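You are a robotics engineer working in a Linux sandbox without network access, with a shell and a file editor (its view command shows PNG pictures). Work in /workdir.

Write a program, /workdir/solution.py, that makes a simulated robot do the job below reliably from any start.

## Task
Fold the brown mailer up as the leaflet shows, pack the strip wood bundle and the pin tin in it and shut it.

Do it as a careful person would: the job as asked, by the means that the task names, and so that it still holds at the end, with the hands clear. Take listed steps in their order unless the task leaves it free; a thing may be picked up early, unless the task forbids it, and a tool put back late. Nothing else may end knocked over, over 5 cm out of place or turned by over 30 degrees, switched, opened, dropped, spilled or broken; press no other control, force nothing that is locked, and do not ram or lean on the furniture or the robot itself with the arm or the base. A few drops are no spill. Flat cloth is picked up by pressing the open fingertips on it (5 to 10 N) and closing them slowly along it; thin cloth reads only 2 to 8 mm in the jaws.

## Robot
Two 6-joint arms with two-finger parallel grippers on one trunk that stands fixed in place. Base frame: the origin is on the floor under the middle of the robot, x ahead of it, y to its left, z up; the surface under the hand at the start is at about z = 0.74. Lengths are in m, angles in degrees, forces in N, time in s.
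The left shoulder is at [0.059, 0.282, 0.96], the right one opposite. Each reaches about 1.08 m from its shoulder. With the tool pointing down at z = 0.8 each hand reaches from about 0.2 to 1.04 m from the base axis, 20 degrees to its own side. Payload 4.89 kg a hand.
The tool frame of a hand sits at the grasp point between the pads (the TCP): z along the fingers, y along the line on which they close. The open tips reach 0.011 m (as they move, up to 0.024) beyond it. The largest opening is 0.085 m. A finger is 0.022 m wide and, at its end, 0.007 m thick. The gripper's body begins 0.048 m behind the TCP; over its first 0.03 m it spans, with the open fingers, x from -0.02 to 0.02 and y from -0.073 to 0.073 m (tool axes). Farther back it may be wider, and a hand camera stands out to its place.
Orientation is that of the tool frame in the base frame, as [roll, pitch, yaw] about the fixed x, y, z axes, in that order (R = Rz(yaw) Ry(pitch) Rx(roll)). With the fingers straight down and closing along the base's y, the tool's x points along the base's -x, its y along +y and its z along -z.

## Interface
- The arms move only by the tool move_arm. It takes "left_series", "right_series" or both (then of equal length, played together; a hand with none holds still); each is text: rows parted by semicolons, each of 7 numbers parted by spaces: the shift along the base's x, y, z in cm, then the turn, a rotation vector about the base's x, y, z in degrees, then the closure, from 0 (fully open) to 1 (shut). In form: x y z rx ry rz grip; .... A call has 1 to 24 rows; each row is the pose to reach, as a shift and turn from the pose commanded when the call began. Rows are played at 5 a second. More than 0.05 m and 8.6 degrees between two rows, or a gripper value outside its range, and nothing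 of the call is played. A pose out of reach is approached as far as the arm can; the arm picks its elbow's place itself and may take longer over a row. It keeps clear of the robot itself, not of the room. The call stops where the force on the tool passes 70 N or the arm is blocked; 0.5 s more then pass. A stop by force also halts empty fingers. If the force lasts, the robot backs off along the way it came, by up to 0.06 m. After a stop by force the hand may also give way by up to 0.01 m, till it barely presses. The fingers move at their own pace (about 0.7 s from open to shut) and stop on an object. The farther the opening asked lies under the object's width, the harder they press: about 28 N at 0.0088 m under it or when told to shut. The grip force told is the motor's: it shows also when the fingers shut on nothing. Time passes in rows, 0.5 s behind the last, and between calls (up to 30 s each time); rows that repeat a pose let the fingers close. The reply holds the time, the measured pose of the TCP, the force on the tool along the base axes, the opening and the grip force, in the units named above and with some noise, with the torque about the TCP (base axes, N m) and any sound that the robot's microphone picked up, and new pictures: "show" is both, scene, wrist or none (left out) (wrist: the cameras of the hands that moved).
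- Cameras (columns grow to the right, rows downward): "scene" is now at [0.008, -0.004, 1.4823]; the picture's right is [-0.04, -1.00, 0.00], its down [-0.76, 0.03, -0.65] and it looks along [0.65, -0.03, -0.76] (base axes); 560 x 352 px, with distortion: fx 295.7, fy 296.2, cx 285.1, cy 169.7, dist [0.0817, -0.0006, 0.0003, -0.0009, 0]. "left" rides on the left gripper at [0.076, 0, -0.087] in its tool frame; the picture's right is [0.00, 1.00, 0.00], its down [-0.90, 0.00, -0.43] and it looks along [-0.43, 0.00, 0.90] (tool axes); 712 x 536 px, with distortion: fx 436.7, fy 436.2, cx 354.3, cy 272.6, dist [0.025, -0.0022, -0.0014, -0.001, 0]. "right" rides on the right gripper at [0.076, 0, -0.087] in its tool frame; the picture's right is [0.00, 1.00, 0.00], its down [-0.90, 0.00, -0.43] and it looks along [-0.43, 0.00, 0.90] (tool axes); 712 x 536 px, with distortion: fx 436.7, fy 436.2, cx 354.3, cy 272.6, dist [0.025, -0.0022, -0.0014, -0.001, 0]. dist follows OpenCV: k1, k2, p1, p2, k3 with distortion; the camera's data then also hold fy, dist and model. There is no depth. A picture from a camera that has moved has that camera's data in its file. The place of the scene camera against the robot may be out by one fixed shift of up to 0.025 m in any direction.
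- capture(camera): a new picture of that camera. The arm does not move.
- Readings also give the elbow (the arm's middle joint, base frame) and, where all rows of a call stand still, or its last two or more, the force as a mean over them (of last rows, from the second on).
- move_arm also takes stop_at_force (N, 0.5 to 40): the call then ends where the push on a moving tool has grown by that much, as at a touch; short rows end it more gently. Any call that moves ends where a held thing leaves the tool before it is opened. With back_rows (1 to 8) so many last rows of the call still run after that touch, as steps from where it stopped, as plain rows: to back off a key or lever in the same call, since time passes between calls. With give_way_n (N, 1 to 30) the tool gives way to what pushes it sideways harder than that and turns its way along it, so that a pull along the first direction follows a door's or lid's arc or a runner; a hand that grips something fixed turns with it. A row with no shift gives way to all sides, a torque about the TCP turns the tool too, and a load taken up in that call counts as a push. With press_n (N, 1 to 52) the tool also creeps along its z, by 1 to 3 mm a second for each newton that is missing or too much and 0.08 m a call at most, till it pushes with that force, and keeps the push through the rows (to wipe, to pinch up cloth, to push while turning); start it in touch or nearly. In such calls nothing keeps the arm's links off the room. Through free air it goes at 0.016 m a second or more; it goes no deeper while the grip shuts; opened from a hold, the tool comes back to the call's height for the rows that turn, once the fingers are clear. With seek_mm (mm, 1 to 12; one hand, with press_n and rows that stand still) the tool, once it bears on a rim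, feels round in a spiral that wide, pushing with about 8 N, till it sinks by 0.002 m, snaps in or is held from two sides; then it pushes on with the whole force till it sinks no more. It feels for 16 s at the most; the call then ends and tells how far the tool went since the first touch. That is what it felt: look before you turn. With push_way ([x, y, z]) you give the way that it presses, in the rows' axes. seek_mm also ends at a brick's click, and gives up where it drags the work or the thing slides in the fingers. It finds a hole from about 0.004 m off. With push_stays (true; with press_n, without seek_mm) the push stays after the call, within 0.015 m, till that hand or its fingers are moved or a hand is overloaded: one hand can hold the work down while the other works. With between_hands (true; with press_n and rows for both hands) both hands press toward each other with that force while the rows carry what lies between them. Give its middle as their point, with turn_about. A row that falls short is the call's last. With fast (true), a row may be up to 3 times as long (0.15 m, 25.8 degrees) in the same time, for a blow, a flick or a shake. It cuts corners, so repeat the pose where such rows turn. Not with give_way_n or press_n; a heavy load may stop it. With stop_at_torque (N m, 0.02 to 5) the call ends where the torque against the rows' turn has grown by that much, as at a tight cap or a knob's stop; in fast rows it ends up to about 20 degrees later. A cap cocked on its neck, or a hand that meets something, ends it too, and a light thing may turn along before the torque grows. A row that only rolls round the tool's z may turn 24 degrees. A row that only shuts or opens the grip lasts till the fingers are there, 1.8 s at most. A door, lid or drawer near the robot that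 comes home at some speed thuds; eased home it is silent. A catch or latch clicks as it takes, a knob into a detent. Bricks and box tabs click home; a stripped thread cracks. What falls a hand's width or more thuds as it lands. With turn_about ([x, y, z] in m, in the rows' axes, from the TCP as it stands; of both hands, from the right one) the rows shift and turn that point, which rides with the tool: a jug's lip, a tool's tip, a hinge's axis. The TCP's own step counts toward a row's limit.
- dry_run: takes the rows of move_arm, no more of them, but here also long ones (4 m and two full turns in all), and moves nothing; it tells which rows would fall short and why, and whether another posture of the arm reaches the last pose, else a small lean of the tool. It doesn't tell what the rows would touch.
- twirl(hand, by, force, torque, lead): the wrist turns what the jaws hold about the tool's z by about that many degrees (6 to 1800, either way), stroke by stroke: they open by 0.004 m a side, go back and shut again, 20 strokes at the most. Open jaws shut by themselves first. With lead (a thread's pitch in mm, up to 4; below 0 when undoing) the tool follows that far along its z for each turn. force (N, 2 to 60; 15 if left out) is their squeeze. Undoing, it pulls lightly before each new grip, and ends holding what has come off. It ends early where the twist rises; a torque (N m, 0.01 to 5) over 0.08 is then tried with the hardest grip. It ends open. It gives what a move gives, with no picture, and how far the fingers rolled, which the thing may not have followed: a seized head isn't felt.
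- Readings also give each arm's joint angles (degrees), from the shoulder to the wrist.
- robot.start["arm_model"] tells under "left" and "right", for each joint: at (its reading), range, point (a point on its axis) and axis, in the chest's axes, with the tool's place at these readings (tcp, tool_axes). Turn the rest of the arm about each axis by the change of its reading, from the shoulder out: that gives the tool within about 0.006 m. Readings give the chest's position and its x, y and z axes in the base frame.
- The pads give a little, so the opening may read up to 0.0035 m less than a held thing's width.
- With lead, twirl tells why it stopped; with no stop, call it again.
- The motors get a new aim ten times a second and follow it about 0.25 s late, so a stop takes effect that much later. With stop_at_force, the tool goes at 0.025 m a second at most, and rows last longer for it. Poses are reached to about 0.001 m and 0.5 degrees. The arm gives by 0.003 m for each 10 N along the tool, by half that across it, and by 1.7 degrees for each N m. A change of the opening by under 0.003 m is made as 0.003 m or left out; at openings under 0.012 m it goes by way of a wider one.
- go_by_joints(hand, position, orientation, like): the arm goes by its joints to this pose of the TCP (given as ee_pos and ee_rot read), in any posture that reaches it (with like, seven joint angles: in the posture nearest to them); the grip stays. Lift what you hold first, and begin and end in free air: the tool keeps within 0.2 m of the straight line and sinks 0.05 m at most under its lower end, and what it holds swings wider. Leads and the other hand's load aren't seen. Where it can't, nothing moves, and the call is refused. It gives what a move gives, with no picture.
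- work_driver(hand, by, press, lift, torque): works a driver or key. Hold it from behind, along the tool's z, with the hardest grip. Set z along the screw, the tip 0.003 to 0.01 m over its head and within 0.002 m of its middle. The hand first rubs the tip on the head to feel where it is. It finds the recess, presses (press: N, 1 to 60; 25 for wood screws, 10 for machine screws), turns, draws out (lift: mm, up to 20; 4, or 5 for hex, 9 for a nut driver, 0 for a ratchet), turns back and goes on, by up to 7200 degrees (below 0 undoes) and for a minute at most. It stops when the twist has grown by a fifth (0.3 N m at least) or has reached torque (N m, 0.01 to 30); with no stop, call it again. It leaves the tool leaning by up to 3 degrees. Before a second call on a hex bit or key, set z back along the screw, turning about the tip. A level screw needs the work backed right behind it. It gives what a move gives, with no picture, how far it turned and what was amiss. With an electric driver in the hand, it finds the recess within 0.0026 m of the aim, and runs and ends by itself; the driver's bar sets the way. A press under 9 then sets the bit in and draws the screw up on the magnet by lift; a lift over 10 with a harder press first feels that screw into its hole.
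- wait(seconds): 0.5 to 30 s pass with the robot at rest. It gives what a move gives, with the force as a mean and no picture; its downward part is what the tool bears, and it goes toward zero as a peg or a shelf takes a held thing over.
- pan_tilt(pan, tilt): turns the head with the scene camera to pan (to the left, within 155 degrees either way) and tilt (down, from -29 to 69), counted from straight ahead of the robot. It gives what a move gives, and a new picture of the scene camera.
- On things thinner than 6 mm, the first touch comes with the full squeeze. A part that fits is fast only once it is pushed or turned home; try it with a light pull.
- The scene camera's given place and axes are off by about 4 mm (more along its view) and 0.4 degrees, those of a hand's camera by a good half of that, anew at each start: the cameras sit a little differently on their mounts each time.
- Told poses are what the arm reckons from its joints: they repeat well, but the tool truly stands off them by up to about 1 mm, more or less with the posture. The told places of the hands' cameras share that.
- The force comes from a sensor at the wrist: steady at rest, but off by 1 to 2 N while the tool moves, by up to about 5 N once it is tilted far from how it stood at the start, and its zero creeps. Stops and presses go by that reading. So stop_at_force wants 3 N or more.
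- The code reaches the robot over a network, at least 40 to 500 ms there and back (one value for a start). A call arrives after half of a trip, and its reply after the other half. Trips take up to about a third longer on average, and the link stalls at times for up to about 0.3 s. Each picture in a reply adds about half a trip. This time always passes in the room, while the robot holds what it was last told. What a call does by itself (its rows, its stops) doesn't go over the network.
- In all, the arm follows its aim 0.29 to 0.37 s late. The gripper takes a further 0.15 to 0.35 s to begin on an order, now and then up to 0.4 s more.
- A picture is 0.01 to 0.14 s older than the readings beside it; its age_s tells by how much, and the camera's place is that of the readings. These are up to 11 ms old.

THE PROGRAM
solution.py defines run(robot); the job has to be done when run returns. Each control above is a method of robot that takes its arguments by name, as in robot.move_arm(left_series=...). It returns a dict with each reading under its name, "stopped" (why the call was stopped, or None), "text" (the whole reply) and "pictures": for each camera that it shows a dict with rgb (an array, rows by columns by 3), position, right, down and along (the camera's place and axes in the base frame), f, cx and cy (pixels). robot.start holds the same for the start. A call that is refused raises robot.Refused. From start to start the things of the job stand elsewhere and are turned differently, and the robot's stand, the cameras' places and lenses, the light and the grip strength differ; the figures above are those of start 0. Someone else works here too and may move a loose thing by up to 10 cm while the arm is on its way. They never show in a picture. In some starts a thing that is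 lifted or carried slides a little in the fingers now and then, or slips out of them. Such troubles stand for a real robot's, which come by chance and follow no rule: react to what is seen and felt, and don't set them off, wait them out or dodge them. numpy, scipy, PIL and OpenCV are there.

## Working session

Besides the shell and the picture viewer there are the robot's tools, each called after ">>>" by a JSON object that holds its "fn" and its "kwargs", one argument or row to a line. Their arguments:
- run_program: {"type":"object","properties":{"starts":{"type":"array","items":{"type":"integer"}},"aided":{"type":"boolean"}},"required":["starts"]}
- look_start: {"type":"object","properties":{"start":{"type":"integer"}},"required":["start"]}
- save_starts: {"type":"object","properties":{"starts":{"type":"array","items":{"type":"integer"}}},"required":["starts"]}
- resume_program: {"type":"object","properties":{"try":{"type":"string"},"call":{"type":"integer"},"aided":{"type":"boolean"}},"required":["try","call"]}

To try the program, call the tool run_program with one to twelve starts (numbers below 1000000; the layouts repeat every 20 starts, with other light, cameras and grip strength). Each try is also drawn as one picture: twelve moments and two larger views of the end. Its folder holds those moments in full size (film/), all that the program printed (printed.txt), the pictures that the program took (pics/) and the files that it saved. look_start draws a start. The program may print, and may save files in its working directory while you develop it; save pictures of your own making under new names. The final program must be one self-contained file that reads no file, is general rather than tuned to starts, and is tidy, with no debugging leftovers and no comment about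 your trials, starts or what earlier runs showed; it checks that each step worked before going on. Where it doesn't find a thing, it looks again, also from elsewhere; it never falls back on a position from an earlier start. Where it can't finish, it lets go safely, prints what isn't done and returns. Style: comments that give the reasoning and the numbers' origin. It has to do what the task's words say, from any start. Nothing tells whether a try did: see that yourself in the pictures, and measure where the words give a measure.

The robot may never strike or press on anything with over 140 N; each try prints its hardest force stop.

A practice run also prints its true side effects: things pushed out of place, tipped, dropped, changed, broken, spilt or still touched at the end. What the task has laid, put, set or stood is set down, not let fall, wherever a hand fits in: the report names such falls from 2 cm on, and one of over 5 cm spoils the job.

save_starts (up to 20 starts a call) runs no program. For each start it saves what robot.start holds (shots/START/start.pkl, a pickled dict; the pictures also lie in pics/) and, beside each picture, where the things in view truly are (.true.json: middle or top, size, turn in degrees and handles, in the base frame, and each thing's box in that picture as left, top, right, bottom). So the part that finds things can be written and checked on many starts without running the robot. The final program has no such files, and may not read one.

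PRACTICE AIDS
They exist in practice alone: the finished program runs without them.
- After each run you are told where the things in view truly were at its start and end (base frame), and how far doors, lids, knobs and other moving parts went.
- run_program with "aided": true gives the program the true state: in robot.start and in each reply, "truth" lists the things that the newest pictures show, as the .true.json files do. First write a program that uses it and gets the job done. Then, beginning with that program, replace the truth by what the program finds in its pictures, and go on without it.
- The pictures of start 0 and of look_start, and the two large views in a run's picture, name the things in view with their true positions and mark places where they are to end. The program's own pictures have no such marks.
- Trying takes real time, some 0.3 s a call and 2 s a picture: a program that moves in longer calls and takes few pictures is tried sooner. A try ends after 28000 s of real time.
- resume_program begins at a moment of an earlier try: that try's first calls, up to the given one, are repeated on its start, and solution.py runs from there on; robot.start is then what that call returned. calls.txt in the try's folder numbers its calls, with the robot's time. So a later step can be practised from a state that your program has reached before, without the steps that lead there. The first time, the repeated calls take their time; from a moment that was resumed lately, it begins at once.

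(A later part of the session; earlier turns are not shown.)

```bash
cd /workdir; python3 -c "
import json,pickle,numpy as np
for s in [4,14,7,18]:
    T={}
    for c in ['scene','left','right']:
        for t in json.load(open(f'shots/{s}/pics/000_{c}.true.json'))['things']: T[t['name']]=t
    m=T['brown mailer'];a=np.radians(m['yaw']);c=np.array(m['centre'])
    R=np.array([[np.cos(a),-np.sin(a),0],[np.sin(a),np.cos(a),0],[0,0,1]])
    L=lambda p:np.round(R.T@(np.array(p)-c)*1000,1).tolist()
    print(s)
    for n,t in sorted(T.items()):
        if 'pivot' in t: print('  ',n,'c',L(t['centre']),'piv',L(t['pivot']),'ax',np.round(R.T@t['axis'],1).tolist(),[L(h) for h in t.get('handles',[])],t['now'],t['shut_open'])
        else: print('  ',t, L(t.get('centre',t.get('top'))))
"
```

```text
4
   {'name': 'brown mailer', 'centre': [0.635, -0.137, 0.741], 'size': [0.191, 0.103, 0.003], 'yaw': -92.0, 'tilt': 0, 'foot_top_z': [0.74, 0.743], 'box': [560, 123, 717, 253]} [0.0, 0.0, 0.0]
   brown mailer back wall c [0.1, 83.1, 0.0] piv [0.2, 52.0, 0.0] ax [1.0, -0.0, 0.0] [] -0.0 [90.0, 0.0]
   {'name': 'brown mailer inside', 'top': [0.639, -0.137, 0.743], 'size': [0.147, 0.076], 'yaw': -92.0} [-0.1, 4.0, 2.0]
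   brown mailer left back ear c [-114.9, 81.0, 0.0] piv [-92.0, 83.8, 0.0] ax [0.0, 1.0, 0.0] [[-131.8, 77.4, 0.0]] 0.0 [90.0, 0.0]
   brown mailer left front ear c [-115.3, -80.1, 0.0] piv [-92.2, -82.3, 0.0] ax [0.0, 1.0, 0.0] [[-131.4, -75.6, 0.0]] -0.0 [90.0, 0.0]
   brown mailer left inner wall c [-193.2, 1.3, 0.0] piv [-163.1, 0.3, 0.0] ax [0.0, 1.0, 0.0] [[-215.1, 0.5, 0.0]] -0.0 [90.0, 0.0]
   brown mailer left lid wing c [-105.8, 163.4, 0.0] piv [-83.7, 161.2, 0.0] ax [0.0, 1.0, 0.0] [[-128.1, 173.6, 0.0]] 0.0 [90.0, 0.0]
   brown mailer left outer wall c [-126.1, 0.6, 0.0] piv [-95.1, 0.7, 0.0] ax [0.0, 1.0, 0.0] [] -0.0 [90.0, 0.0]
   brown mailer left wall top c [-160.1, 0.4, 0.0] piv [-156.1, 0.6, 0.0] ax [0.0, 1.0, 0.0] [] -0.0 [90.0, 0.0]
   brown mailer right back ear c [115.2, 81.1, 0.0] piv [93.1, 83.3, 0.0] ax [-0.0, -1.0, 0.0] [[132.4, 76.7, 0.0]] 0.0 [90.0, 0.0]
   brown mailer right front ear c [114.9, -80.0, 0.0] piv [92.9, -82.8, 0.0] ax [-0.0, -1.0, 0.0] [[131.7, -76.4, 0.0]] -0.0 [90.0, 0.0]
   brown mailer right inner wall c [193.1, -0.3, 0.0] piv [164.1, -0.3, 0.0] ax [-0.0, -1.0, 0.0] [[216.1, 0.5, 0.0]] -0.0 [90.0, 0.0]
   brown mailer right outer wall c [127.1, 0.4, 0.0] piv [96.0, 0.4, 0.0] ax [-0.0, -1.0, 0.0] [] -0.0 [90.0, 0.0]
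   brown mailer right wall top c [161.1, 0.6, 0.0] piv [157.1, 0.5, 0.0] ax [-0.0, -1.0, 0.0] [] -0.0 [90.0, 0.0]
   {'name': 'pin tin', 'centre': [0.698, -0.461, 0.749], 'size': [0.05, 0.05, 0.018], 'yaw': -95.0, 'tilt': 0, 'foot_top_z': [0.74, 0.758], 'box': [276, 236, 334, 294]} [321.6, 74.3, 8.0]
   {'name': 'strip wood bundle', 'centre': [0.724, 0.182, 0.749], 'size': [0.13, 0.036, 0.017], 'yaw': 26.0, 'tilt': 0, 'foot_top_z': [0.74, 0.757]} [-321.9, 77.8, 8.0]
14
   {'name': 'brown mailer', 'centre': [0.428, -0.046, 0.741], 'size': [0.191, 0.103, 0.003], 'yaw': -94.0, 'tilt': 0, 'foot_top_z': [0.74, 0.743]} [0.0, 0.0, 0.0]
   brown mailer back wall c [-0.7, 82.1, 0.0] piv [-0.6, 51.1, 0.0] ax [1.0, -0.0, 0.0] [] -0.0 [90.0, 0.0]
   {'name': 'brown mailer inside', 'top': [0.432, -0.046, 0.743], 'size': [0.147, 0.076], 'yaw': -94.0} [-0.3, 4.0, 2.0]
   brown mailer left back ear c [-115.9, 80.1, 0.0] piv [-92.9, 81.7, 0.0] ax [0.0, 1.0, 0.0] [[-132.6, 75.9, 0.0]] 0.0 [90.0, 0.0]
   brown mailer left front ear c [-115.6, -81.3, 0.0] piv [-92.4, -83.6, 0.0] ax [0.0, 1.0, 0.0] [[-131.9, -77.4, 0.0]] -0.0 [90.0, 0.0]
   brown mailer left inner wall c [-193.4, -0.5, 0.0] piv [-164.4, -0.5, 0.0] ax [0.0, 1.0, 0.0] [[-216.5, -1.1, 0.0]] -0.0 [90.0, 0.0]
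   brown mailer left lid wing c [-107.6, 161.9, 0.0] piv [-85.4, 160.4, 0.0] ax [0.0, 1.0, 0.0] [[-129.3, 171.4, 0.0]] 0.0 [90.0, 0.0]
   brown mailer left outer wall c [-127.2, -0.9, 0.0] piv [-96.2, -0.7, 0.0] ax [0.0, 1.0, 0.0] [] -0.0 [90.0, 0.0]
   brown mailer left wall top c [-160.4, -0.2, 0.0] piv [-157.3, -1.0, 0.0] ax [0.0, 1.0, 0.0] [] -0.0 [90.0, 0.0]
   brown mailer lid c [-0.3, 162.4, 0.0] piv [-0.8, 112.2, 0.0] ax [1.0, -0.0, 0.0] [] -0.0 [90.0, 0.0]
   brown mailer right back ear c [114.7, 80.2, 0.0] piv [92.5, 82.7, 0.0] ax [-0.0, -1.0, 0.0] [[132.0, 76.4, 0.0]] 0.0 [90.0, 0.0]
   brown mailer right inner wall c [193.5, -0.5, 0.0] piv [163.4, -0.6, 0.0] ax [-0.0, -1.0, 0.0] [[215.5, 0.0, 0.0]] -0.0 [90.0, 0.0]
   brown mailer right lid wing c [106.0, 161.8, 0.0] piv [84.0, 160.3, 0.0] ax [-0.0, -1.0, 0.0] [[128.3, 172.4, 0.0]] 0.0 [90.0, 0.0]
   brown mailer tuck flap c [-0.6, 238.5, 0.0] piv [-0.8, 211.5, 0.0] ax [1.0, -0.0, 0.0] [[-1.0, 257.6, 0.0]] -0.0 [90.0, 0.0]
   {'name': 'pin tin', 'centre': [0.482, -0.398, 0.749], 'size': [0.05, 0.05, 0.018], 'yaw': -116.0, 'tilt': 0, 'foot_top_z': [0.74, 0.758], 'box': [322, 0, 397, 71]} [347.4, 78.4, 8.0]
   {'name': 'strip wood bundle', 'centre': [0.559, 0.225, 0.749], 'size': [0.13, 0.036, 0.017], 'yaw': -21.0, 'tilt': 0, 'foot_top_z': [0.74, 0.757]} [-279.5, 111.8, 8.0]
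7
   {'name': 'brown mailer', 'centre': [0.534, -0.075, 0.741], 'size': [0.191, 0.103, 0.003], 'yaw': -94.0, 'tilt': 0, 'foot_top_z': [0.74, 0.743], 'box': [679, -4, 719, -2]} [0.0, 0.0, 0.0]
   {'name': 'brown mailer inside', 'top': [0.538, -0.075, 0.743], 'size': [0.147, 0.076], 'yaw': -94.0} [-0.3, 4.0, 2.0]
   brown mailer left back ear c [-115.9, 80.1, 0.0] piv [-92.9, 81.7, 0.0] ax [0.0, 1.0, 0.0] [[-132.6, 75.9, 0.0]] 0.0 [90.0, 0.0]
   brown mailer left front ear c [-115.6, -81.3, 0.0] piv [-92.4, -83.6, 0.0] ax [0.0, 1.0, 0.0] [[-131.9, -77.4, 0.0]] -0.0 [90.0, 0.0]
   brown mailer left inner wall c [-193.4, -0.5, 0.0] piv [-164.4, -0.5, 0.0] ax [0.0, 1.0, 0.0] [[-216.5, -1.1, 0.0]] -0.0 [90.0, 0.0]
   brown mailer left lid wing c [-107.6, 161.9, 0.0] piv [-85.4, 160.4, 0.0] ax [0.0, 1.0, 0.0] [[-129.3, 171.4, 0.0]] 0.0 [90.0, 0.0]
   brown mailer left outer wall c [-127.2, -0.9, 0.0] piv [-96.2, -0.7, 0.0] ax [0.0, 1.0, 0.0] [] -0.0 [90.0, 0.0]
   brown mailer left wall top c [-160.3, -1.2, 0.0] piv [-157.3, -1.0, 0.0] ax [0.0, 1.0, 0.0] [] -0.0 [90.0, 0.0]
   brown mailer lid c [-1.3, 162.3, 0.0] piv [-0.8, 112.2, 0.0] ax [1.0, -0.0, 0.0] [] -0.0 [90.0, 0.0]
   brown mailer right back ear c [114.7, 80.2, 0.0] piv [91.5, 82.6, 0.0] ax [-0.0, -1.0, 0.0] [[131.0, 76.3, 0.0]] 0.0 [90.0, 0.0]
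   brown mailer right inner wall c [192.4, 0.4, 0.0] piv [163.4, 0.4, 0.0] ax [-0.0, -1.0, 0.0] [[215.5, 0.0, 0.0]] -0.0 [90.0, 0.0]
   brown mailer right lid wing c [106.0, 161.8, 0.0] piv [84.0, 160.3, 0.0] ax [-0.0, -1.0, 0.0] [[127.3, 172.3, 0.0]] 0.0 [90.0, 0.0]
   brown mailer right wall top c [160.4, 0.2, 0.0] piv [156.4, -0.1, 0.0] ax [-0.0, -1.0, 0.0] [] -0.0 [90.0, 0.0]
   {'name': 'leaflet', 'centre': [0.935, -0.037, 0.873], 'size': [0.42, 0.193, 0.265], 'yaw': -94.0, 'tilt': 0, 'foot_top_z': [0.74, 1.005], 'box': [485, 302, 718, 547]} [-65.9, 397.4, 132.0]
   {'name': 'pin tin', 'centre': [0.572, -0.339, 0.749], 'size': [0.05, 0.05, 0.018], 'yaw': -70.0, 'tilt': 0, 'foot_top_z': [0.74, 0.758], 'box': [411, -1, 482, 29]} [260.7, 56.3, 8.0]
   {'name': 'strip wood bundle', 'centre': [0.604, 0.282, 0.749], 'size': [0.13, 0.036, 0.017], 'yaw': -147.0, 'tilt': 0, 'foot_top_z': [0.74, 0.757]} [-361.0, 44.9, 8.0]
18
   {'name': 'brown mailer', 'centre': [0.58, -0.063, 0.741], 'size': [0.191, 0.103, 0.003], 'yaw': -55.0, 'tilt': 0, 'foot_top_z': [0.74, 0.743], 'box': [502, 111, 717, 314]} [0.0, 0.0, 0.0]
   brown mailer back wall c [-0.1, 81.8, 0.0] piv [-0.5, 51.6, 0.0] ax [1.0, 0.0, 0.0] [] -0.0 [90.0, 0.0]
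   brown mailer front wall c [0.1, -81.8, 0.0] piv [-0.3, -51.0, 0.0] ax [-1.0, -0.0, 0.0] [] 0.0 [90.0, 0.0]
   {'name': 'brown mailer inside', 'top': [0.584, -0.061, 0.743], 'size': [0.147, 0.076], 'yaw': -55.0} [0.7, 4.4, 2.0]
   brown mailer left back ear c [-115.5, 80.9, 0.0] piv [-92.2, 82.8, 0.0] ax [-0.0, 1.0, 0.0] [[-132.0, 76.5, 0.0]] 0.0 [90.0, 0.0]
   brown mailer left front ear c [-115.0, -80.6, 0.0] piv [-92.3, -83.1, 0.0] ax [-0.0, 1.0, 0.0] [[-131.6, -76.3, 0.0]] -0.0 [90.0, 0.0]
   brown mailer left inner wall c [-193.1, -0.3, 0.0] piv [-163.7, -0.1, 0.0] ax [-0.0, 1.0, 0.0] [[-216.1, -0.1, 0.0]] -0.0 [90.0, 0.0]
   brown mailer left lid wing c [-107.0, 162.8, 0.0] piv [-85.1, 160.9, 0.0] ax [-0.0, 1.0, 0.0] [[-128.7, 171.9, 0.0]] 0.0 [90.0, 0.0]
   brown mailer left outer wall c [-127.1, -0.1, 0.0] piv [-95.4, -0.3, 0.0] ax [-0.0, 1.0, 0.0] [] -0.0 [90.0, 0.0]
   brown mailer left wall top c [-160.1, -0.2, 0.0] piv [-156.5, -0.3, 0.0] ax [-0.0, 1.0, 0.0] [] -0.0 [90.0, 0.0]
   brown mailer right front ear c [115.3, -79.5, 0.0] piv [92.7, -82.0, 0.0] ax [0.0, -1.0, 0.0] [[132.0, -76.5, 0.0]] -0.0 [90.0, 0.0]
   brown mailer right inner wall c [193.7, 1.1, 0.0] piv [163.7, 0.1, 0.0] ax [0.0, -1.0, 0.0] [[215.3, 0.6, 0.0]] -0.0 [90.0, 0.0]
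   brown mailer right outer wall c [126.2, 0.7, 0.0] piv [95.4, 0.3, 0.0] ax [0.0, -1.0, 0.0] [] -0.0 [90.0, 0.0]
   brown mailer right wall top c [160.7, 1.0, 0.0] piv [157.0, 1.1, 0.0] ax [0.0, -1.0, 0.0] [] -0.0 [90.0, 0.0]
   {'name': 'pin tin', 'centre': [0.677, -0.352, 0.749], 'size': [0.05, 0.05, 0.018], 'yaw': -96.0, 'tilt': 0, 'foot_top_z': [0.74, 0.758], 'box': [292, 291, 341, 341]} [292.4, -86.3, 8.0]
   {'name': 'strip wood bundle', 'centre': [0.602, 0.25, 0.749], 'size': [0.13, 0.036, 0.017], 'yaw': 82.0, 'tilt': 0, 'foot_top_z': [0.74, 0.757]} [-243.8, 197.6, 8.0]
```

```bash
cd /workdir; mkdir -p dev; cat > dev/base.py <<'EOF'
import math
import numpy as np
import cv2
from scipy.spatial.transform import Rotation as Rot

HANDS = ("left", "right")

def unit(v):
    v = np.asarray(v, float)
    return v / np.linalg.norm(v)

def rot(axis, deg):
    return Rot.from_rotvec(unit(axis) * math.radians(deg)).as_matrix()

X, Y, Z = np.eye(3)
DOWN = np.diag([-1.0, 1.0, -1.0])

class Arms:
    def __init__(self, robot):
        self.robot = robot
        self.last = robot.start
        self.cmd = {h: self.pose(h) for h in HANDS}
        self.grip = {h: float(np.clip(1 - self.last[h + "_opening"] / 0.085, 0, 1)) for h in HANDS}

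    def pose(self, h):
        return (np.array(self.last[h + "_ee_pos"], float),
                Rot.from_euler("xyz", self.last[h + "_ee_rot"], degrees=True).as_matrix())

    def force(self, h):
        return np.array(self.last[h + "_contact_force"], float)

    def expand(self, h, path, step, turn):
        p, R = self.cmd[h]
        g = self.grip[h]
        rows = []
        for w in path:
            q = p if w[0] is None else np.asarray(w[0], float)
            S = R if w[1] is None else w[1]
            g2 = w[2] if len(w) > 2 and w[2] is not None else g
            rv = Rot.from_matrix(S @ R.T).as_rotvec()
            n = max(1, math.ceil(np.linalg.norm(q - p) / step - 1e-6), math.ceil(math.degrees(np.linalg.norm(rv)) / turn - 1e-6))
            for i in range(1, n + 1):
                rows.append((p + (q - p) * i / n, Rot.from_rotvec(rv * i / n).as_matrix() @ R, g2))
            p, R, g = q, S, g2
        return rows

    def move(self, left=None, right=None, step=0.04, turn=8.0, **opt):
        paths = {h: self.expand(h, w, step, turn) for h, w in (("left", left), ("right", right)) if w}
        n = max(len(r) for r in paths.values())
        for r in paths.values():
            r += [r[-1]] * (n - len(r))
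        show = opt.pop("show", None)
        for k in range(0, n, 24):
            kw = dict(opt)
            for h, r in paths.items():
                p0, R0 = self.cmd[h]
                kw[h + "_series"] = ";".join(
                    " ".join("%.4f" % v for v in (*(100 * (p - p0)), *Rot.from_matrix(R @ R0.T).as_rotvec(degrees=True), g))
                    for p, R, g in r[k:k + 24])
            if show and k + 24 >= n:
                kw["show"] = show
            self.last = self.robot.move_arm(**kw)
            for h, r in paths.items():
                p, R, g = r[k:k + 24][-1]
                self.cmd[h], self.grip[h] = (p, R), g
            if self.last["stopped"] or "press_n" in kw or "give_way_n" in kw:
                for h in paths:
                    self.cmd[h] = self.pose(h)
            if self.last["stopped"]:
                print("STOPPED", self.last["stopped"])
                break
        return self.last
EOF
cat > dev/t1.py <<'EOF'

def run(robot):
    A = Arms(robot)
    # leaflet of start 7
    c = np.array([0.935, -0.037, 0.873])
    for h, dy in (("left", 0.10), ):
        R = rot(Y, -30) @ DOWN
        along = R @ np.array([-0.43, 0, 0.9])
        for dy, dz, d in ((0, 0.0, 0.33), (0.12, 0.09, 0.19), (0, 0.09, 0.19), (-0.12, 0.09, 0.19), (-0.12, 0.0, 0.19), (0, 0.0, 0.19), (0.12, 0.0, 0.19), (0.12, -0.06, 0.19), (0, -0.06, 0.19), (-0.12, -0.06, 0.19)):
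            cam = c + np.array([dz * 0.4 - 0.03, dy, dz+0.01]) - d * along
            p = cam - R @ np.array([0.076, 0, -0.087])
            A.move(right=[(np.array([0.6, -0.5, 1.0]), DOWN)])
            r = A.move(left=[(p, R, 0)], show="wrist")
            print(r["text"])
    A.move(left=[(np.array([0.53, 0.1, 1.0]), DOWN, 0)], show="wrist")
    A.move(left=[(np.array([0.60, -0.075, 1.05]), DOWN, 0)], show="wrist")
    A.move(left=[(np.array([0.55, 0.08, 0.9]), DOWN, 0)], show="wrist")
    A.move(left=[(np.array([0.70, 0.0, 0.9]), DOWN, 0)], show="wrist")
    A.move(left=[(np.array([0.5, -0.05, 0.9]), DOWN, 0)], show="both")
    print(robot.capture(camera="left").keys())
EOF
cat dev/base.py dev/t1.py > solution.py
```

```text
(no output)
```

>>> {"fn": "run_program", "kwargs": {
  "starts": [7],
  "aided": true
}}

```text
start 7: the program ran to its end; ended at 38 s after 26 calls; force stops 0; side effects: none; picture: runs/003_start7/film.png
truly, at the start (base frame, m): brown mailer middle [0.534, -0.075, 0.741], turned -94.0 degrees; strip wood bundle middle [0.604, 0.282, 0.749], turned -147.0 degrees; brown mailer inside top [0.538, -0.075, 0.743], turned -94.0 degrees; pin tin middle [0.572, -0.339, 0.749], turned -70.0 degrees; brown mailer left inner wall middle [0.547, 0.118, 0.741], turned to -0.0 degrees (shut 90.0, open 0.0); brown mailer left lid wing middle [0.703, 0.021, 0.741], turned to 0.0 degrees (shut 90.0, open 0.0); brown mailer left back ear middle [0.622, 0.035, 0.741], turned to 0.0 degrees (shut 90.0, open 0.0); brown mailer left wall top middle [0.544, 0.085, 0.741], turned to -0.0 degrees (shut 90.0, open 0.0); brown mailer left outer wall middle [0.542, 0.052, 0.741], turned to -0.0 degrees (shut 90.0, open 0.0); brown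 mailer right lid wing middle [0.688, -0.192, 0.741], turned to 0.0 degrees (shut 90.0, open 0.0); brown mailer right inner wall middle [0.521, -0.267, 0.741], turned to -0.0 degrees (shut 90.0, open 0.0); brown mailer right back ear middle [0.606, -0.195, 0.741], turned to 0.0 degrees (shut 90.0, open 0.0); leaflet middle [0.935, -0.037, 0.873], turned -94.0 degrees; brown mailer right wall top middle [0.523, -0.235, 0.741], turned to -0.0 degrees (shut 90.0, open 0.0); brown mailer left front ear middle [0.461, 0.046, 0.741], turned to -0.0 degrees (shut 90.0, open 0.0); brown mailer lid middle [0.696, -0.085, 0.741], turned to -0.0 degrees (shut 90.0, open 0.0)
truly, at the end (base frame, m): brown mailer middle [0.534, -0.075, 0.741], turned -94.0 degrees; strip wood bundle middle [0.604, 0.282, 0.749], turned -147.0 degrees; brown mailer inside top [0.538, -0.075, 0.743], turned -94.0 degrees; pin tin middle [0.572, -0.339, 0.749], turned -70.0 degrees; brown mailer left front ear middle [0.461, 0.046, 0.741], turned to -0.0 degrees (shut 90.0, open 0.0); brown mailer left outer wall middle [0.542, 0.052, 0.741], turned to -0.0 degrees (shut 90.0, open 0.0); brown mailer left wall top middle [0.544, 0.085, 0.741], turned to -0.0 degrees (shut 90.0, open 0.0); brown mailer front wall middle [0.452, -0.069, 0.741], turned to 0.0 degrees (shut 90.0, open 0.0); brown mailer left inner wall middle [0.547, 0.118, 0.741], turned to -0.0 degrees (shut 90.0, open 0.0); brown mailer left back ear middle [0.622, 0.035, 0.741], turned to 0.0 degrees (shut 90.0, open 0.0); brown mailer back wall middle [0.616, -0.08, 0.741], turned to -0.0 degrees (shut 90.0, open 0.0); brown mailer right front ear middle [0.445, -0.184, 0.741], turned to -0.0 degrees (shut 90.0, open 0.0); brown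 mailer left lid wing middle [0.703, 0.021, 0.741], turned to 0.0 degrees (shut 90.0, open 0.0); brown mailer right outer wall middle [0.525, -0.201, 0.741], turned to -0.0 degrees (shut 90.0, open 0.0); brown mailer lid middle [0.696, -0.085, 0.741], turned to -0.0 degrees (shut 90.0, open 0.0); brown mailer right back ear middle [0.606, -0.195, 0.741], turned to 0.0 degrees (shut 90.0, open 0.0)
truly, parts that move: brown mailer left inner wall turns from 90 (shut) to 0 (open) degrees: -0 at the start, -0 to -0 on the way, -0 at the end; brown mailer left lid wing turns from 90 (shut) to 0 (open) degrees: 0 at the start, 0 to 0 on the way, 0 at the end; brown mailer left back ear turns from 90 (shut) to 0 (open) degrees: 0 at the start, 0 to 0 on the way, 0 at the end; brown mailer left wall top turns from 90 (shut) to 0 (open) degrees: -0 at the start, -0 to -0 on the way, -0 at the end; brown mailer left outer wall turns from 90 (shut) to 0 (open) degrees: -0 at the start, -0 to -0 on the way, -0 at the end; brown mailer right lid wing turns from 90 (shut) to 0 (open) degrees: 0 at the start, 0 to 0 on the way, 0 at the end; brown mailer right inner wall turns from 90 (shut) to 0 (open) degrees: -0 at the start, -0 to -0 on the way, -0 at the end; brown mailer right back ear turns from 90 (shut) to 0 (open) degrees: 0 at the start, 0 to 0 on the way, 0 at the end
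, 0.0], [-0.0001, 1.0, 0.0], [0.0, 0.0, 1.0]]
head pan, tilt: [4.9, 52.5]
time_s: 20.2
left_ee_pos: [0.8328, 0.1444, 0.8925]
left_ee_rot: [-179.9, 30.4, 179.7]
left_contact_force: [0.1, 0.7, -1.2]
left_torque: [-0.07, -0.06, -0.05]
left_opening: 0.0852
left_finger_force: 0.0
left_joint angles: [11.9, 42.1, 0.0, 82.8, 154.7, 95.8, 10.1]
left_elbow: [0.3371, 0.3541, 1.275]
right_ee_pos: [0.5999, -0.4994, 1.0]
right_ee_rot: [-180.0, -0.1, 180.0]
right_contact_force: [-0.1, 0.2, 0.2]
right_torque: [-0.03, -0.02, -0.01]
right_opening: 0.0852
right_finger_force: 0.0
right_joint angles: [-22.6, 8.5, 0.0, 102.2, 110.6, 90.0, -22.6]
right_elbow: [0.1202, -0.438, 1.3801]
left joints allow a turn about the tool's z of: [180.0, -160.0]
chest position: [-0.0, -0.0, 0.9599]
chest axes: [[1.0, 0.0, 0.0], [0.0, 1.0, 0.0], [0.0, 0.0, 1.0]]
head pan, tilt: [4.9, 52.5]
time_s: 22.7
left_ee_pos: [0.8319, 0.0235, 0.892]
left_ee_rot: [-180.0, 30.3, 179.7]
left_contact_force: [0.5, 0.4, -2.3]
left_torque: [-0.05, -0.1, -0.04]
left_opening: 0.0852
left_finger_force: 0.2
left_joint angles: [21.2, 48.4, 0.0, 70.4, 147.4, 100.3, 18.2]
left_elbow: [0.354, 0.299, 1.2421]
right_ee_pos: [0.5997, -0.4999, 1.0]
right_ee_rot: [-180.0, 0.0, 180.0]
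right_contact_force: [0.0, 0.1, 0.3]
right_torque: [-0.02, 0.0, 0.0]
right_opening: 0.0852
right_finger_force: 0.0
right_joint angles: [-22.6, 8.4, 0.0, 102.2, 110.6, 90.0, -22.6]
right_elbow: [0.1202, -0.438, 1.3801]
left joints allow a turn about the tool's z of: [190.0, -150.0]
chest position: [-0.0, -0.0001, 0.9599]
chest axes: [[1.0, -0.0002, 0.0], [0.0002, 1.0, 0.0], [0.0, 0.0, 1.0]]
head pan, tilt: [4.9, 52.5]
time_s: 25.9
left_ee_pos: [0.8334, -0.0946, 0.8931]
left_ee_rot: [-179.9, 30.3, 179.7]
left_contact_force: [0.9, 0.9, -2.1]
left_torque: [-0.11, -0.04, -0.08]
left_opening: 0.0852
left_finger_force: 0.1
left_joint angles: [29.0, 57.8, 0.0, 51.5, 136.5, 103.9, 25.3]
left_elbow: [0.3708, 0.24, 1.1861]
right_ee_pos: [0.5998, -0.4998, 1.0]
right_ee_rot: [-180.0, -0.1, 180.0]
right_contact_force: [0.0, 0.0, -0.2]
right_torque: [0.01, 0.0, 0.0]
right_opening: 0.0852
right_finger_force: 0.2
right_joint angles: [-22.6, 8.5, 0.0, 102.2, 110.6, 90.0, -22.6]
right_elbow: [0.1202, -0.438, 1.3801]
left joints allow a turn about the tool's z of: [200.0, -150.0]
chest position: [-0.0, -0.0, 0.9599]
chest axes: [[1.0, 0.0, 0.0], [0.0, 1.0, 0.0], [0.0, 0.0, 1.0]]
head pan, tilt: [4.9, 52.5]
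dict_keys(['stopped', 'text', 'taken', 'truth', 'pictures'])
```

```bash
cd /workdir; ls runs/003_start7 runs/003_start7/*/ | head -100; cat runs/003_start7/calls.txt | cut -c1-200 | head -8; python3 -c "
from PIL import Image
import glob
fs=sorted(glob.glob('runs/003_start7/pics/*left.png'))
print(fs)
W=Image.new('RGB',(712*3,536*3))
for i,f in enumerate(fs[2:11]):
    W.paste(Image.open(f).rotate(180),((i%3)*712,(i//3)*536))
W.save('tmp/a.png')
"
```

```text
runs/003_start7:
calls.txt
film
film.png
pics
printed.txt
solution.py

runs/003_start7/film/:
00_0s.png
01_6s.png
02_6s.png
03_12s.png
04_18s.png
05_24s.png
06_24s.png
07_30s.png
08_35s.png
09_37s.png
10_37s.png
11_38s.png

runs/003_start7/pics/:
000_left.json
000_left.png
000_right.json
000_right.png
000_scene.json
000_scene.png
002_left.json
002_left.png
004_left.json
004_left.png
007_left.json
007_left.png
009_left.json
009_left.png
012_left.json
012_left.png
014_left.json
014_left.png
016_left.json
016_left.png
019_left.json
019_left.png
021_left.json
021_left.png
024_left.json
024_left.png
025_left.json
025_left.png
027_left.json
027_left.png
028_left.json
028_left.png
029_left.json
029_left.png
031_left.json
031_left.png
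031_scene.json
031_scene.png
032_left.json
032_left.png
1 1.5 s move_arm
2 3.6 s move_arm
3 4.6 s move_arm
4 6.3 s move_arm
5 7.3 s move_arm
6 8.6 s move_arm
7 9.6 s move_arm
8 11.2 s move_arm
['runs/003_start7/pics/000_left.png', 'runs/003_start7/pics/002_left.png', 'runs/003_start7/pics/004_left.png', 'runs/003_start7/pics/007_left.png', 'runs/003_start7/pics/009_left.png', 'runs/003_start7/pics/012_left.png', 'runs/003_start7/pics/014_left.png', 'runs/003_start7/pics/016_left.png', 'runs/003_start7/pics/019_left.png', 'runs/003_start7/pics/021_left.png', 'runs/003_start7/pics/024_left.png', 'runs/003_start7/pics/025_left.png', 'runs/003_start7/pics/027_left.png', 'runs/003_start7/pics/028_left.png', 'runs/003_start7/pics/029_left.png', 'runs/003_start7/pics/031_left.png', 'runs/003_start7/pics/032_left.png']
```

View /workdir/tmp/a.png

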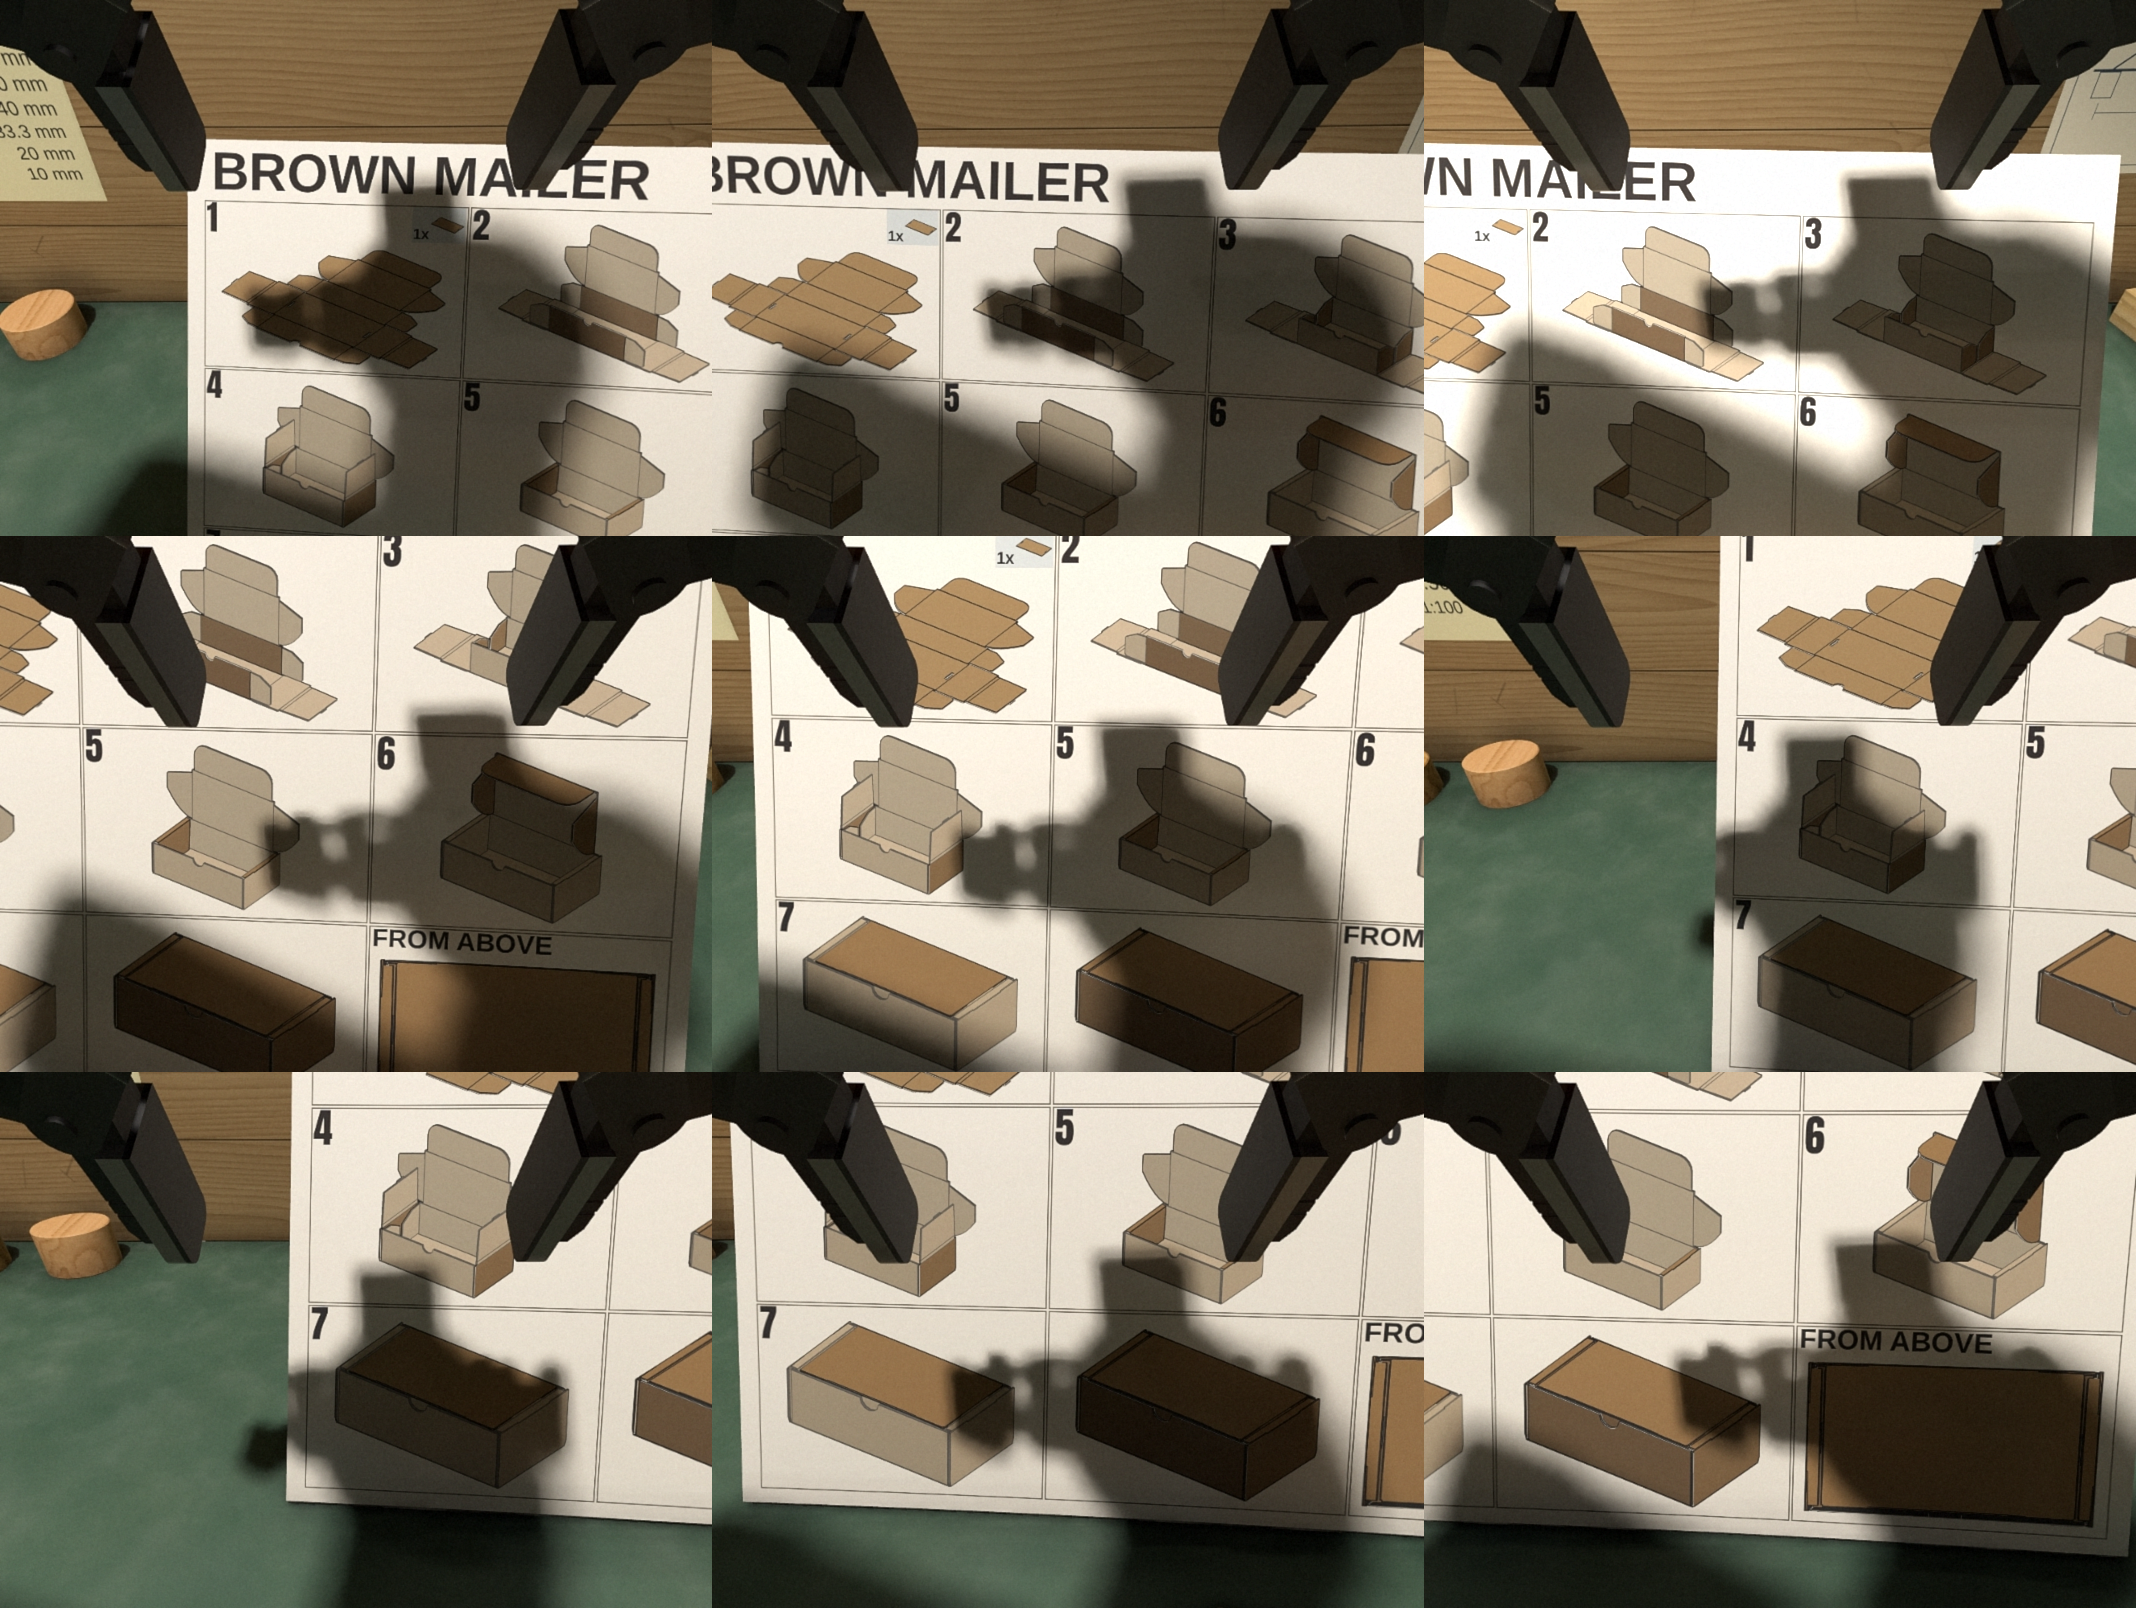

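View /workdir/runs/003_start7/film.png

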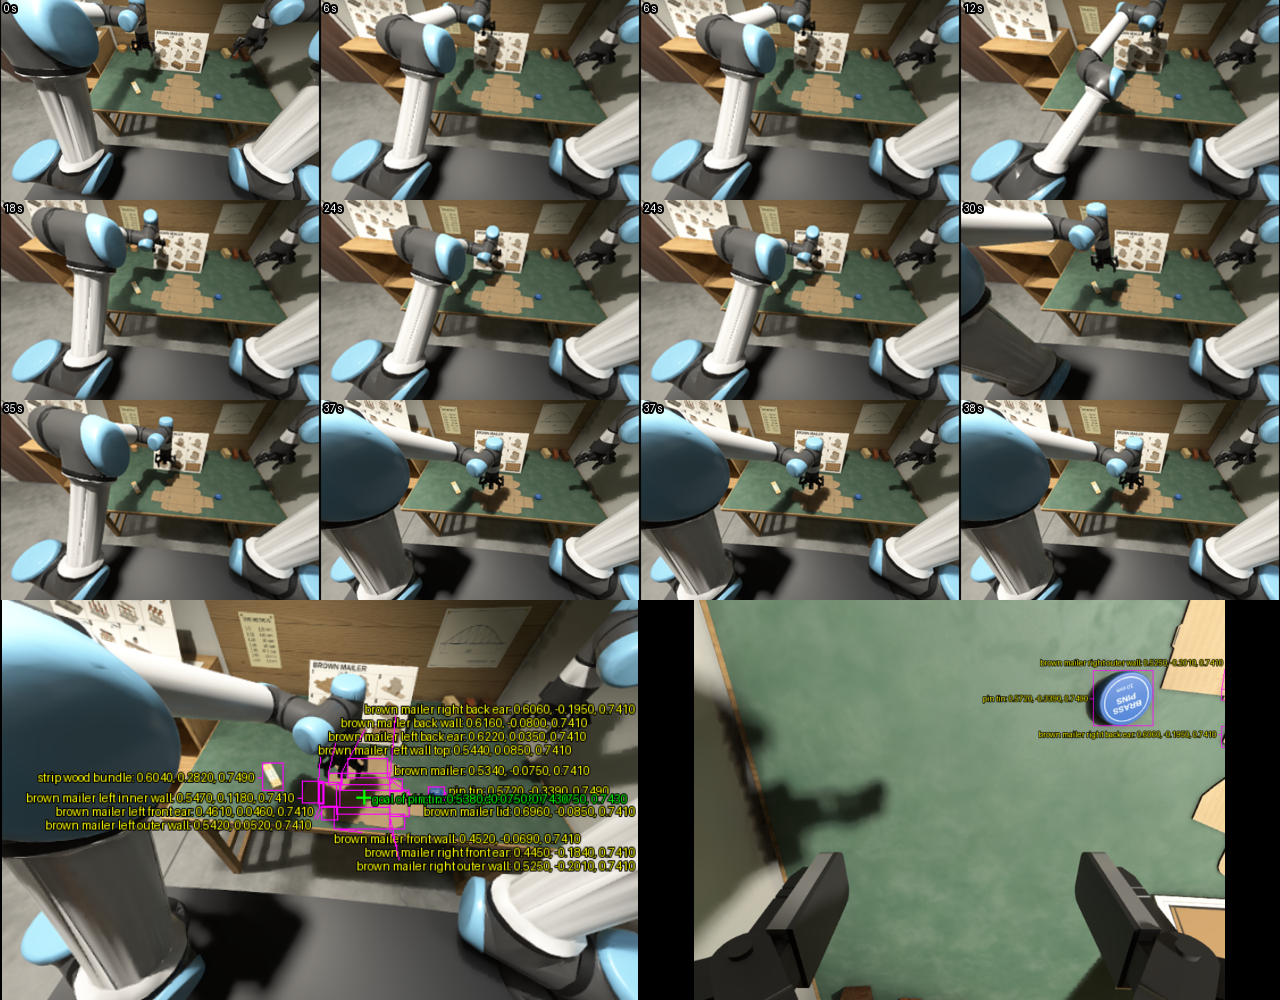

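```bash
cd /workdir; cat > dev/vis.py <<'EOF'
import json, numpy as np, cv2
from PIL import Image
def load(f):
    d=json.load(open(f.replace('.png','.json')))
    for k in ('position','right','down','along','dist'): d[k]=np.array(d[k],float)
    d['rgb']=np.array(Image.open(f).convert('RGB'))
    return d
def project(pic,P):
    P=np.asarray(P,float)-pic['position']
    z=P@pic['along']; x=P@pic['right']/z; y=P@pic['down']/z
    k1,k2,p1,p2,k3=pic['dist']; r2=x*x+y*y; k=1+r2*(k1+r2*(k2+r2*k3))
    u=x*k+2*p1*x*y+p2*(r2+2*x*x); v=y*k+p1*(r2+2*y*y)+2*p2*x*y
    return np.stack([pic['f']*u+pic['cx'],pic['fy']*v+pic['cy']],-1)
def rect(pic,c,yaw,xr,yr,res,z):
    a=np.radians(yaw); ex=np.array([np.cos(a),np.sin(a),0]); ey=np.array([-np.sin(a),np.cos(a),0])
    xs=np.arange(xr[0],xr[1],res); ys=np.arange(yr[1],yr[0],-res)
    P=np.array([c[0],c[1],z])+xs[None,:,None]*ex+ys[:,None,None]*ey
    uv=project(pic,P).astype(np.float32)
    return cv2.remap(pic['rgb'],uv[...,0],uv[...,1],cv2.INTER_CUBIC)
EOF
python3 -c "
import sys; sys.path.insert(0,'dev')
from vis import *
im=rect(load('runs/003_start7/pics/027_left.png'),[0.534,-0.075],-94,(-0.25,0.25),(-0.13,0.29),0.0004,0.743)
for x in range(-250,251,50):
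    u=int((x+250)/0.4); cv2.line(im,(u,0),(u,12),(255,255,255)); cv2.putText(im,str(x),(u,25),0,0.4,(255,255,255))
for y in range(-100,291,50):
    v=int((290-y)/0.4); cv2.line(im,(0,v),(12,v),(255,255,255)); cv2.putText(im,str(y),(14,v),0,0.4,(255,255,255))
Image.fromarray(im).save('tmp/a.png')
W=Image.new('RGB',(712*2,536))
for i,f in enumerate(['028','031']):
    W.paste(Image.open(f'runs/003_start7/pics/{f}_left.png').rotate(180),(i*712,0))
W.save('tmp/b.png')
"
```

```text
(no output)
```

View /workdir/tmp/a.png

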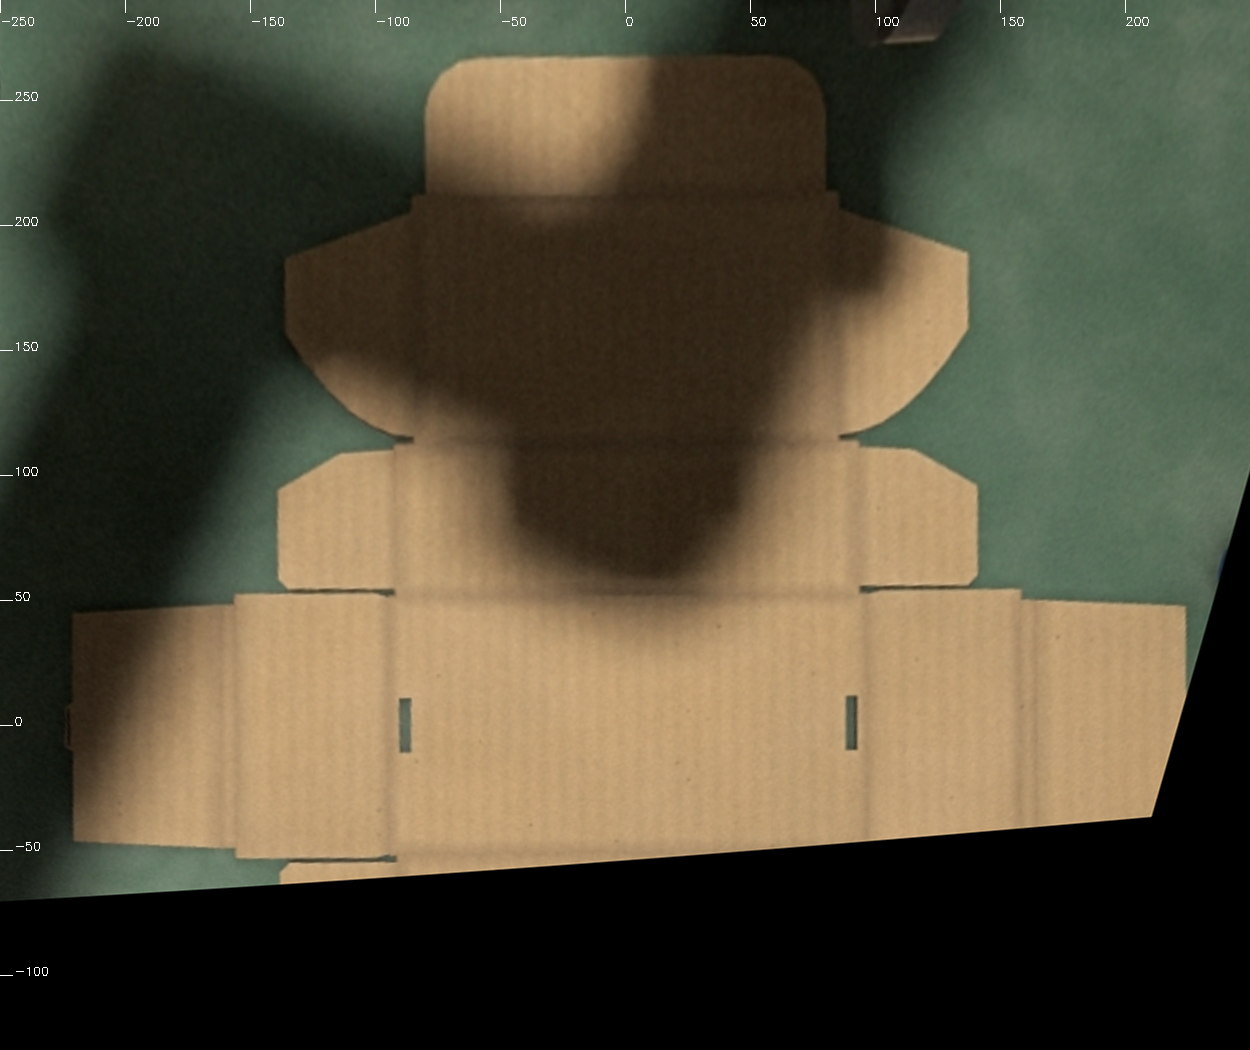

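View /workdir/tmp/b.png

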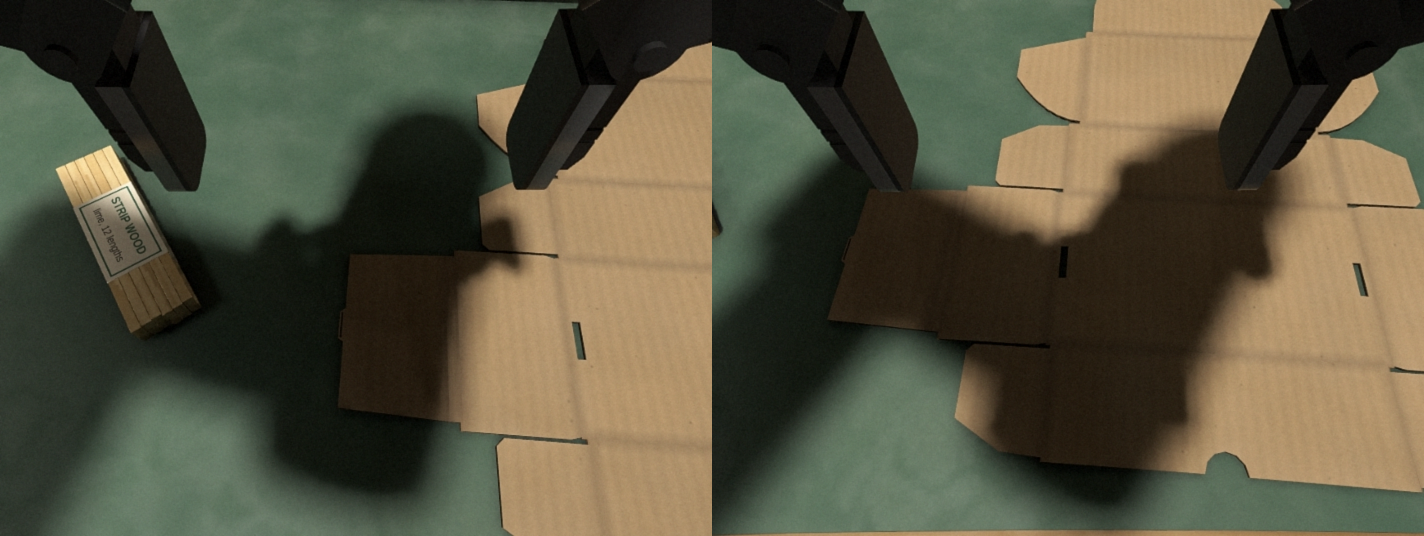

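```bash
cd /workdir; cat > dev/t2.py <<'EOF'

def frame(z, x):
    z = unit(z); x = unit(np.asarray(x, float) - z * np.dot(x, z))
    return np.column_stack([x, np.cross(z, x), z])

def run(robot):
    A = Arms(robot)
    Rl = rot(Y, 25.5) @ DOWN
    cam = np.array([0.56, -0.06, 1.25])
    A.move(right=[([0.55, -0.3, 0.9], DOWN)], left=[(cam - Rl @ np.array([0.076, 0, -0.087]) + [0, 0, 0], Rl, 0)])
    R1 = frame([0, 1, 0], [-1, 0, 0])
    R2 = frame([0, 1, 0], [0, 0, 1])
    for R in (R1, R2):
        for g in (1, 0.5, 0):
            r = A.move(right=[([0.58, 0.0, 0.95], R, g), (None, None, g)])
            A.move(right=[(None, None, g)] * 3)
            r = robot.capture(camera="left")
            print(A.last["right_ee_pos"], A.last["right_ee_rot"], A.last["right_opening"], A.last["right_joint angles"])
    A.move(right=[([0.55, -0.3, 0.95], R1), ([0.5, -0.42, 0.9], DOWN)])
    for g in (1, 0.9, 0.75, 0.5, 0.25, 0):
        A.move(right=[([0.5, -0.42, 0.775], DOWN, g)] + [(None, None, g)] * 4)
        r = A.move(right=[([0.5, -0.42, 0.74], DOWN, g)], step=0.002, stop_at_force=4)
        r = robot.wait(seconds=0.5)
        print(g, r["right_ee_pos"], r["right_opening"], r["right_contact_force"])
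        A.move(right=[([0.5, -0.42, 0.775], DOWN, g)])
EOF
cat dev/base.py dev/t2.py > solution.py
```

```text
(no output)
```

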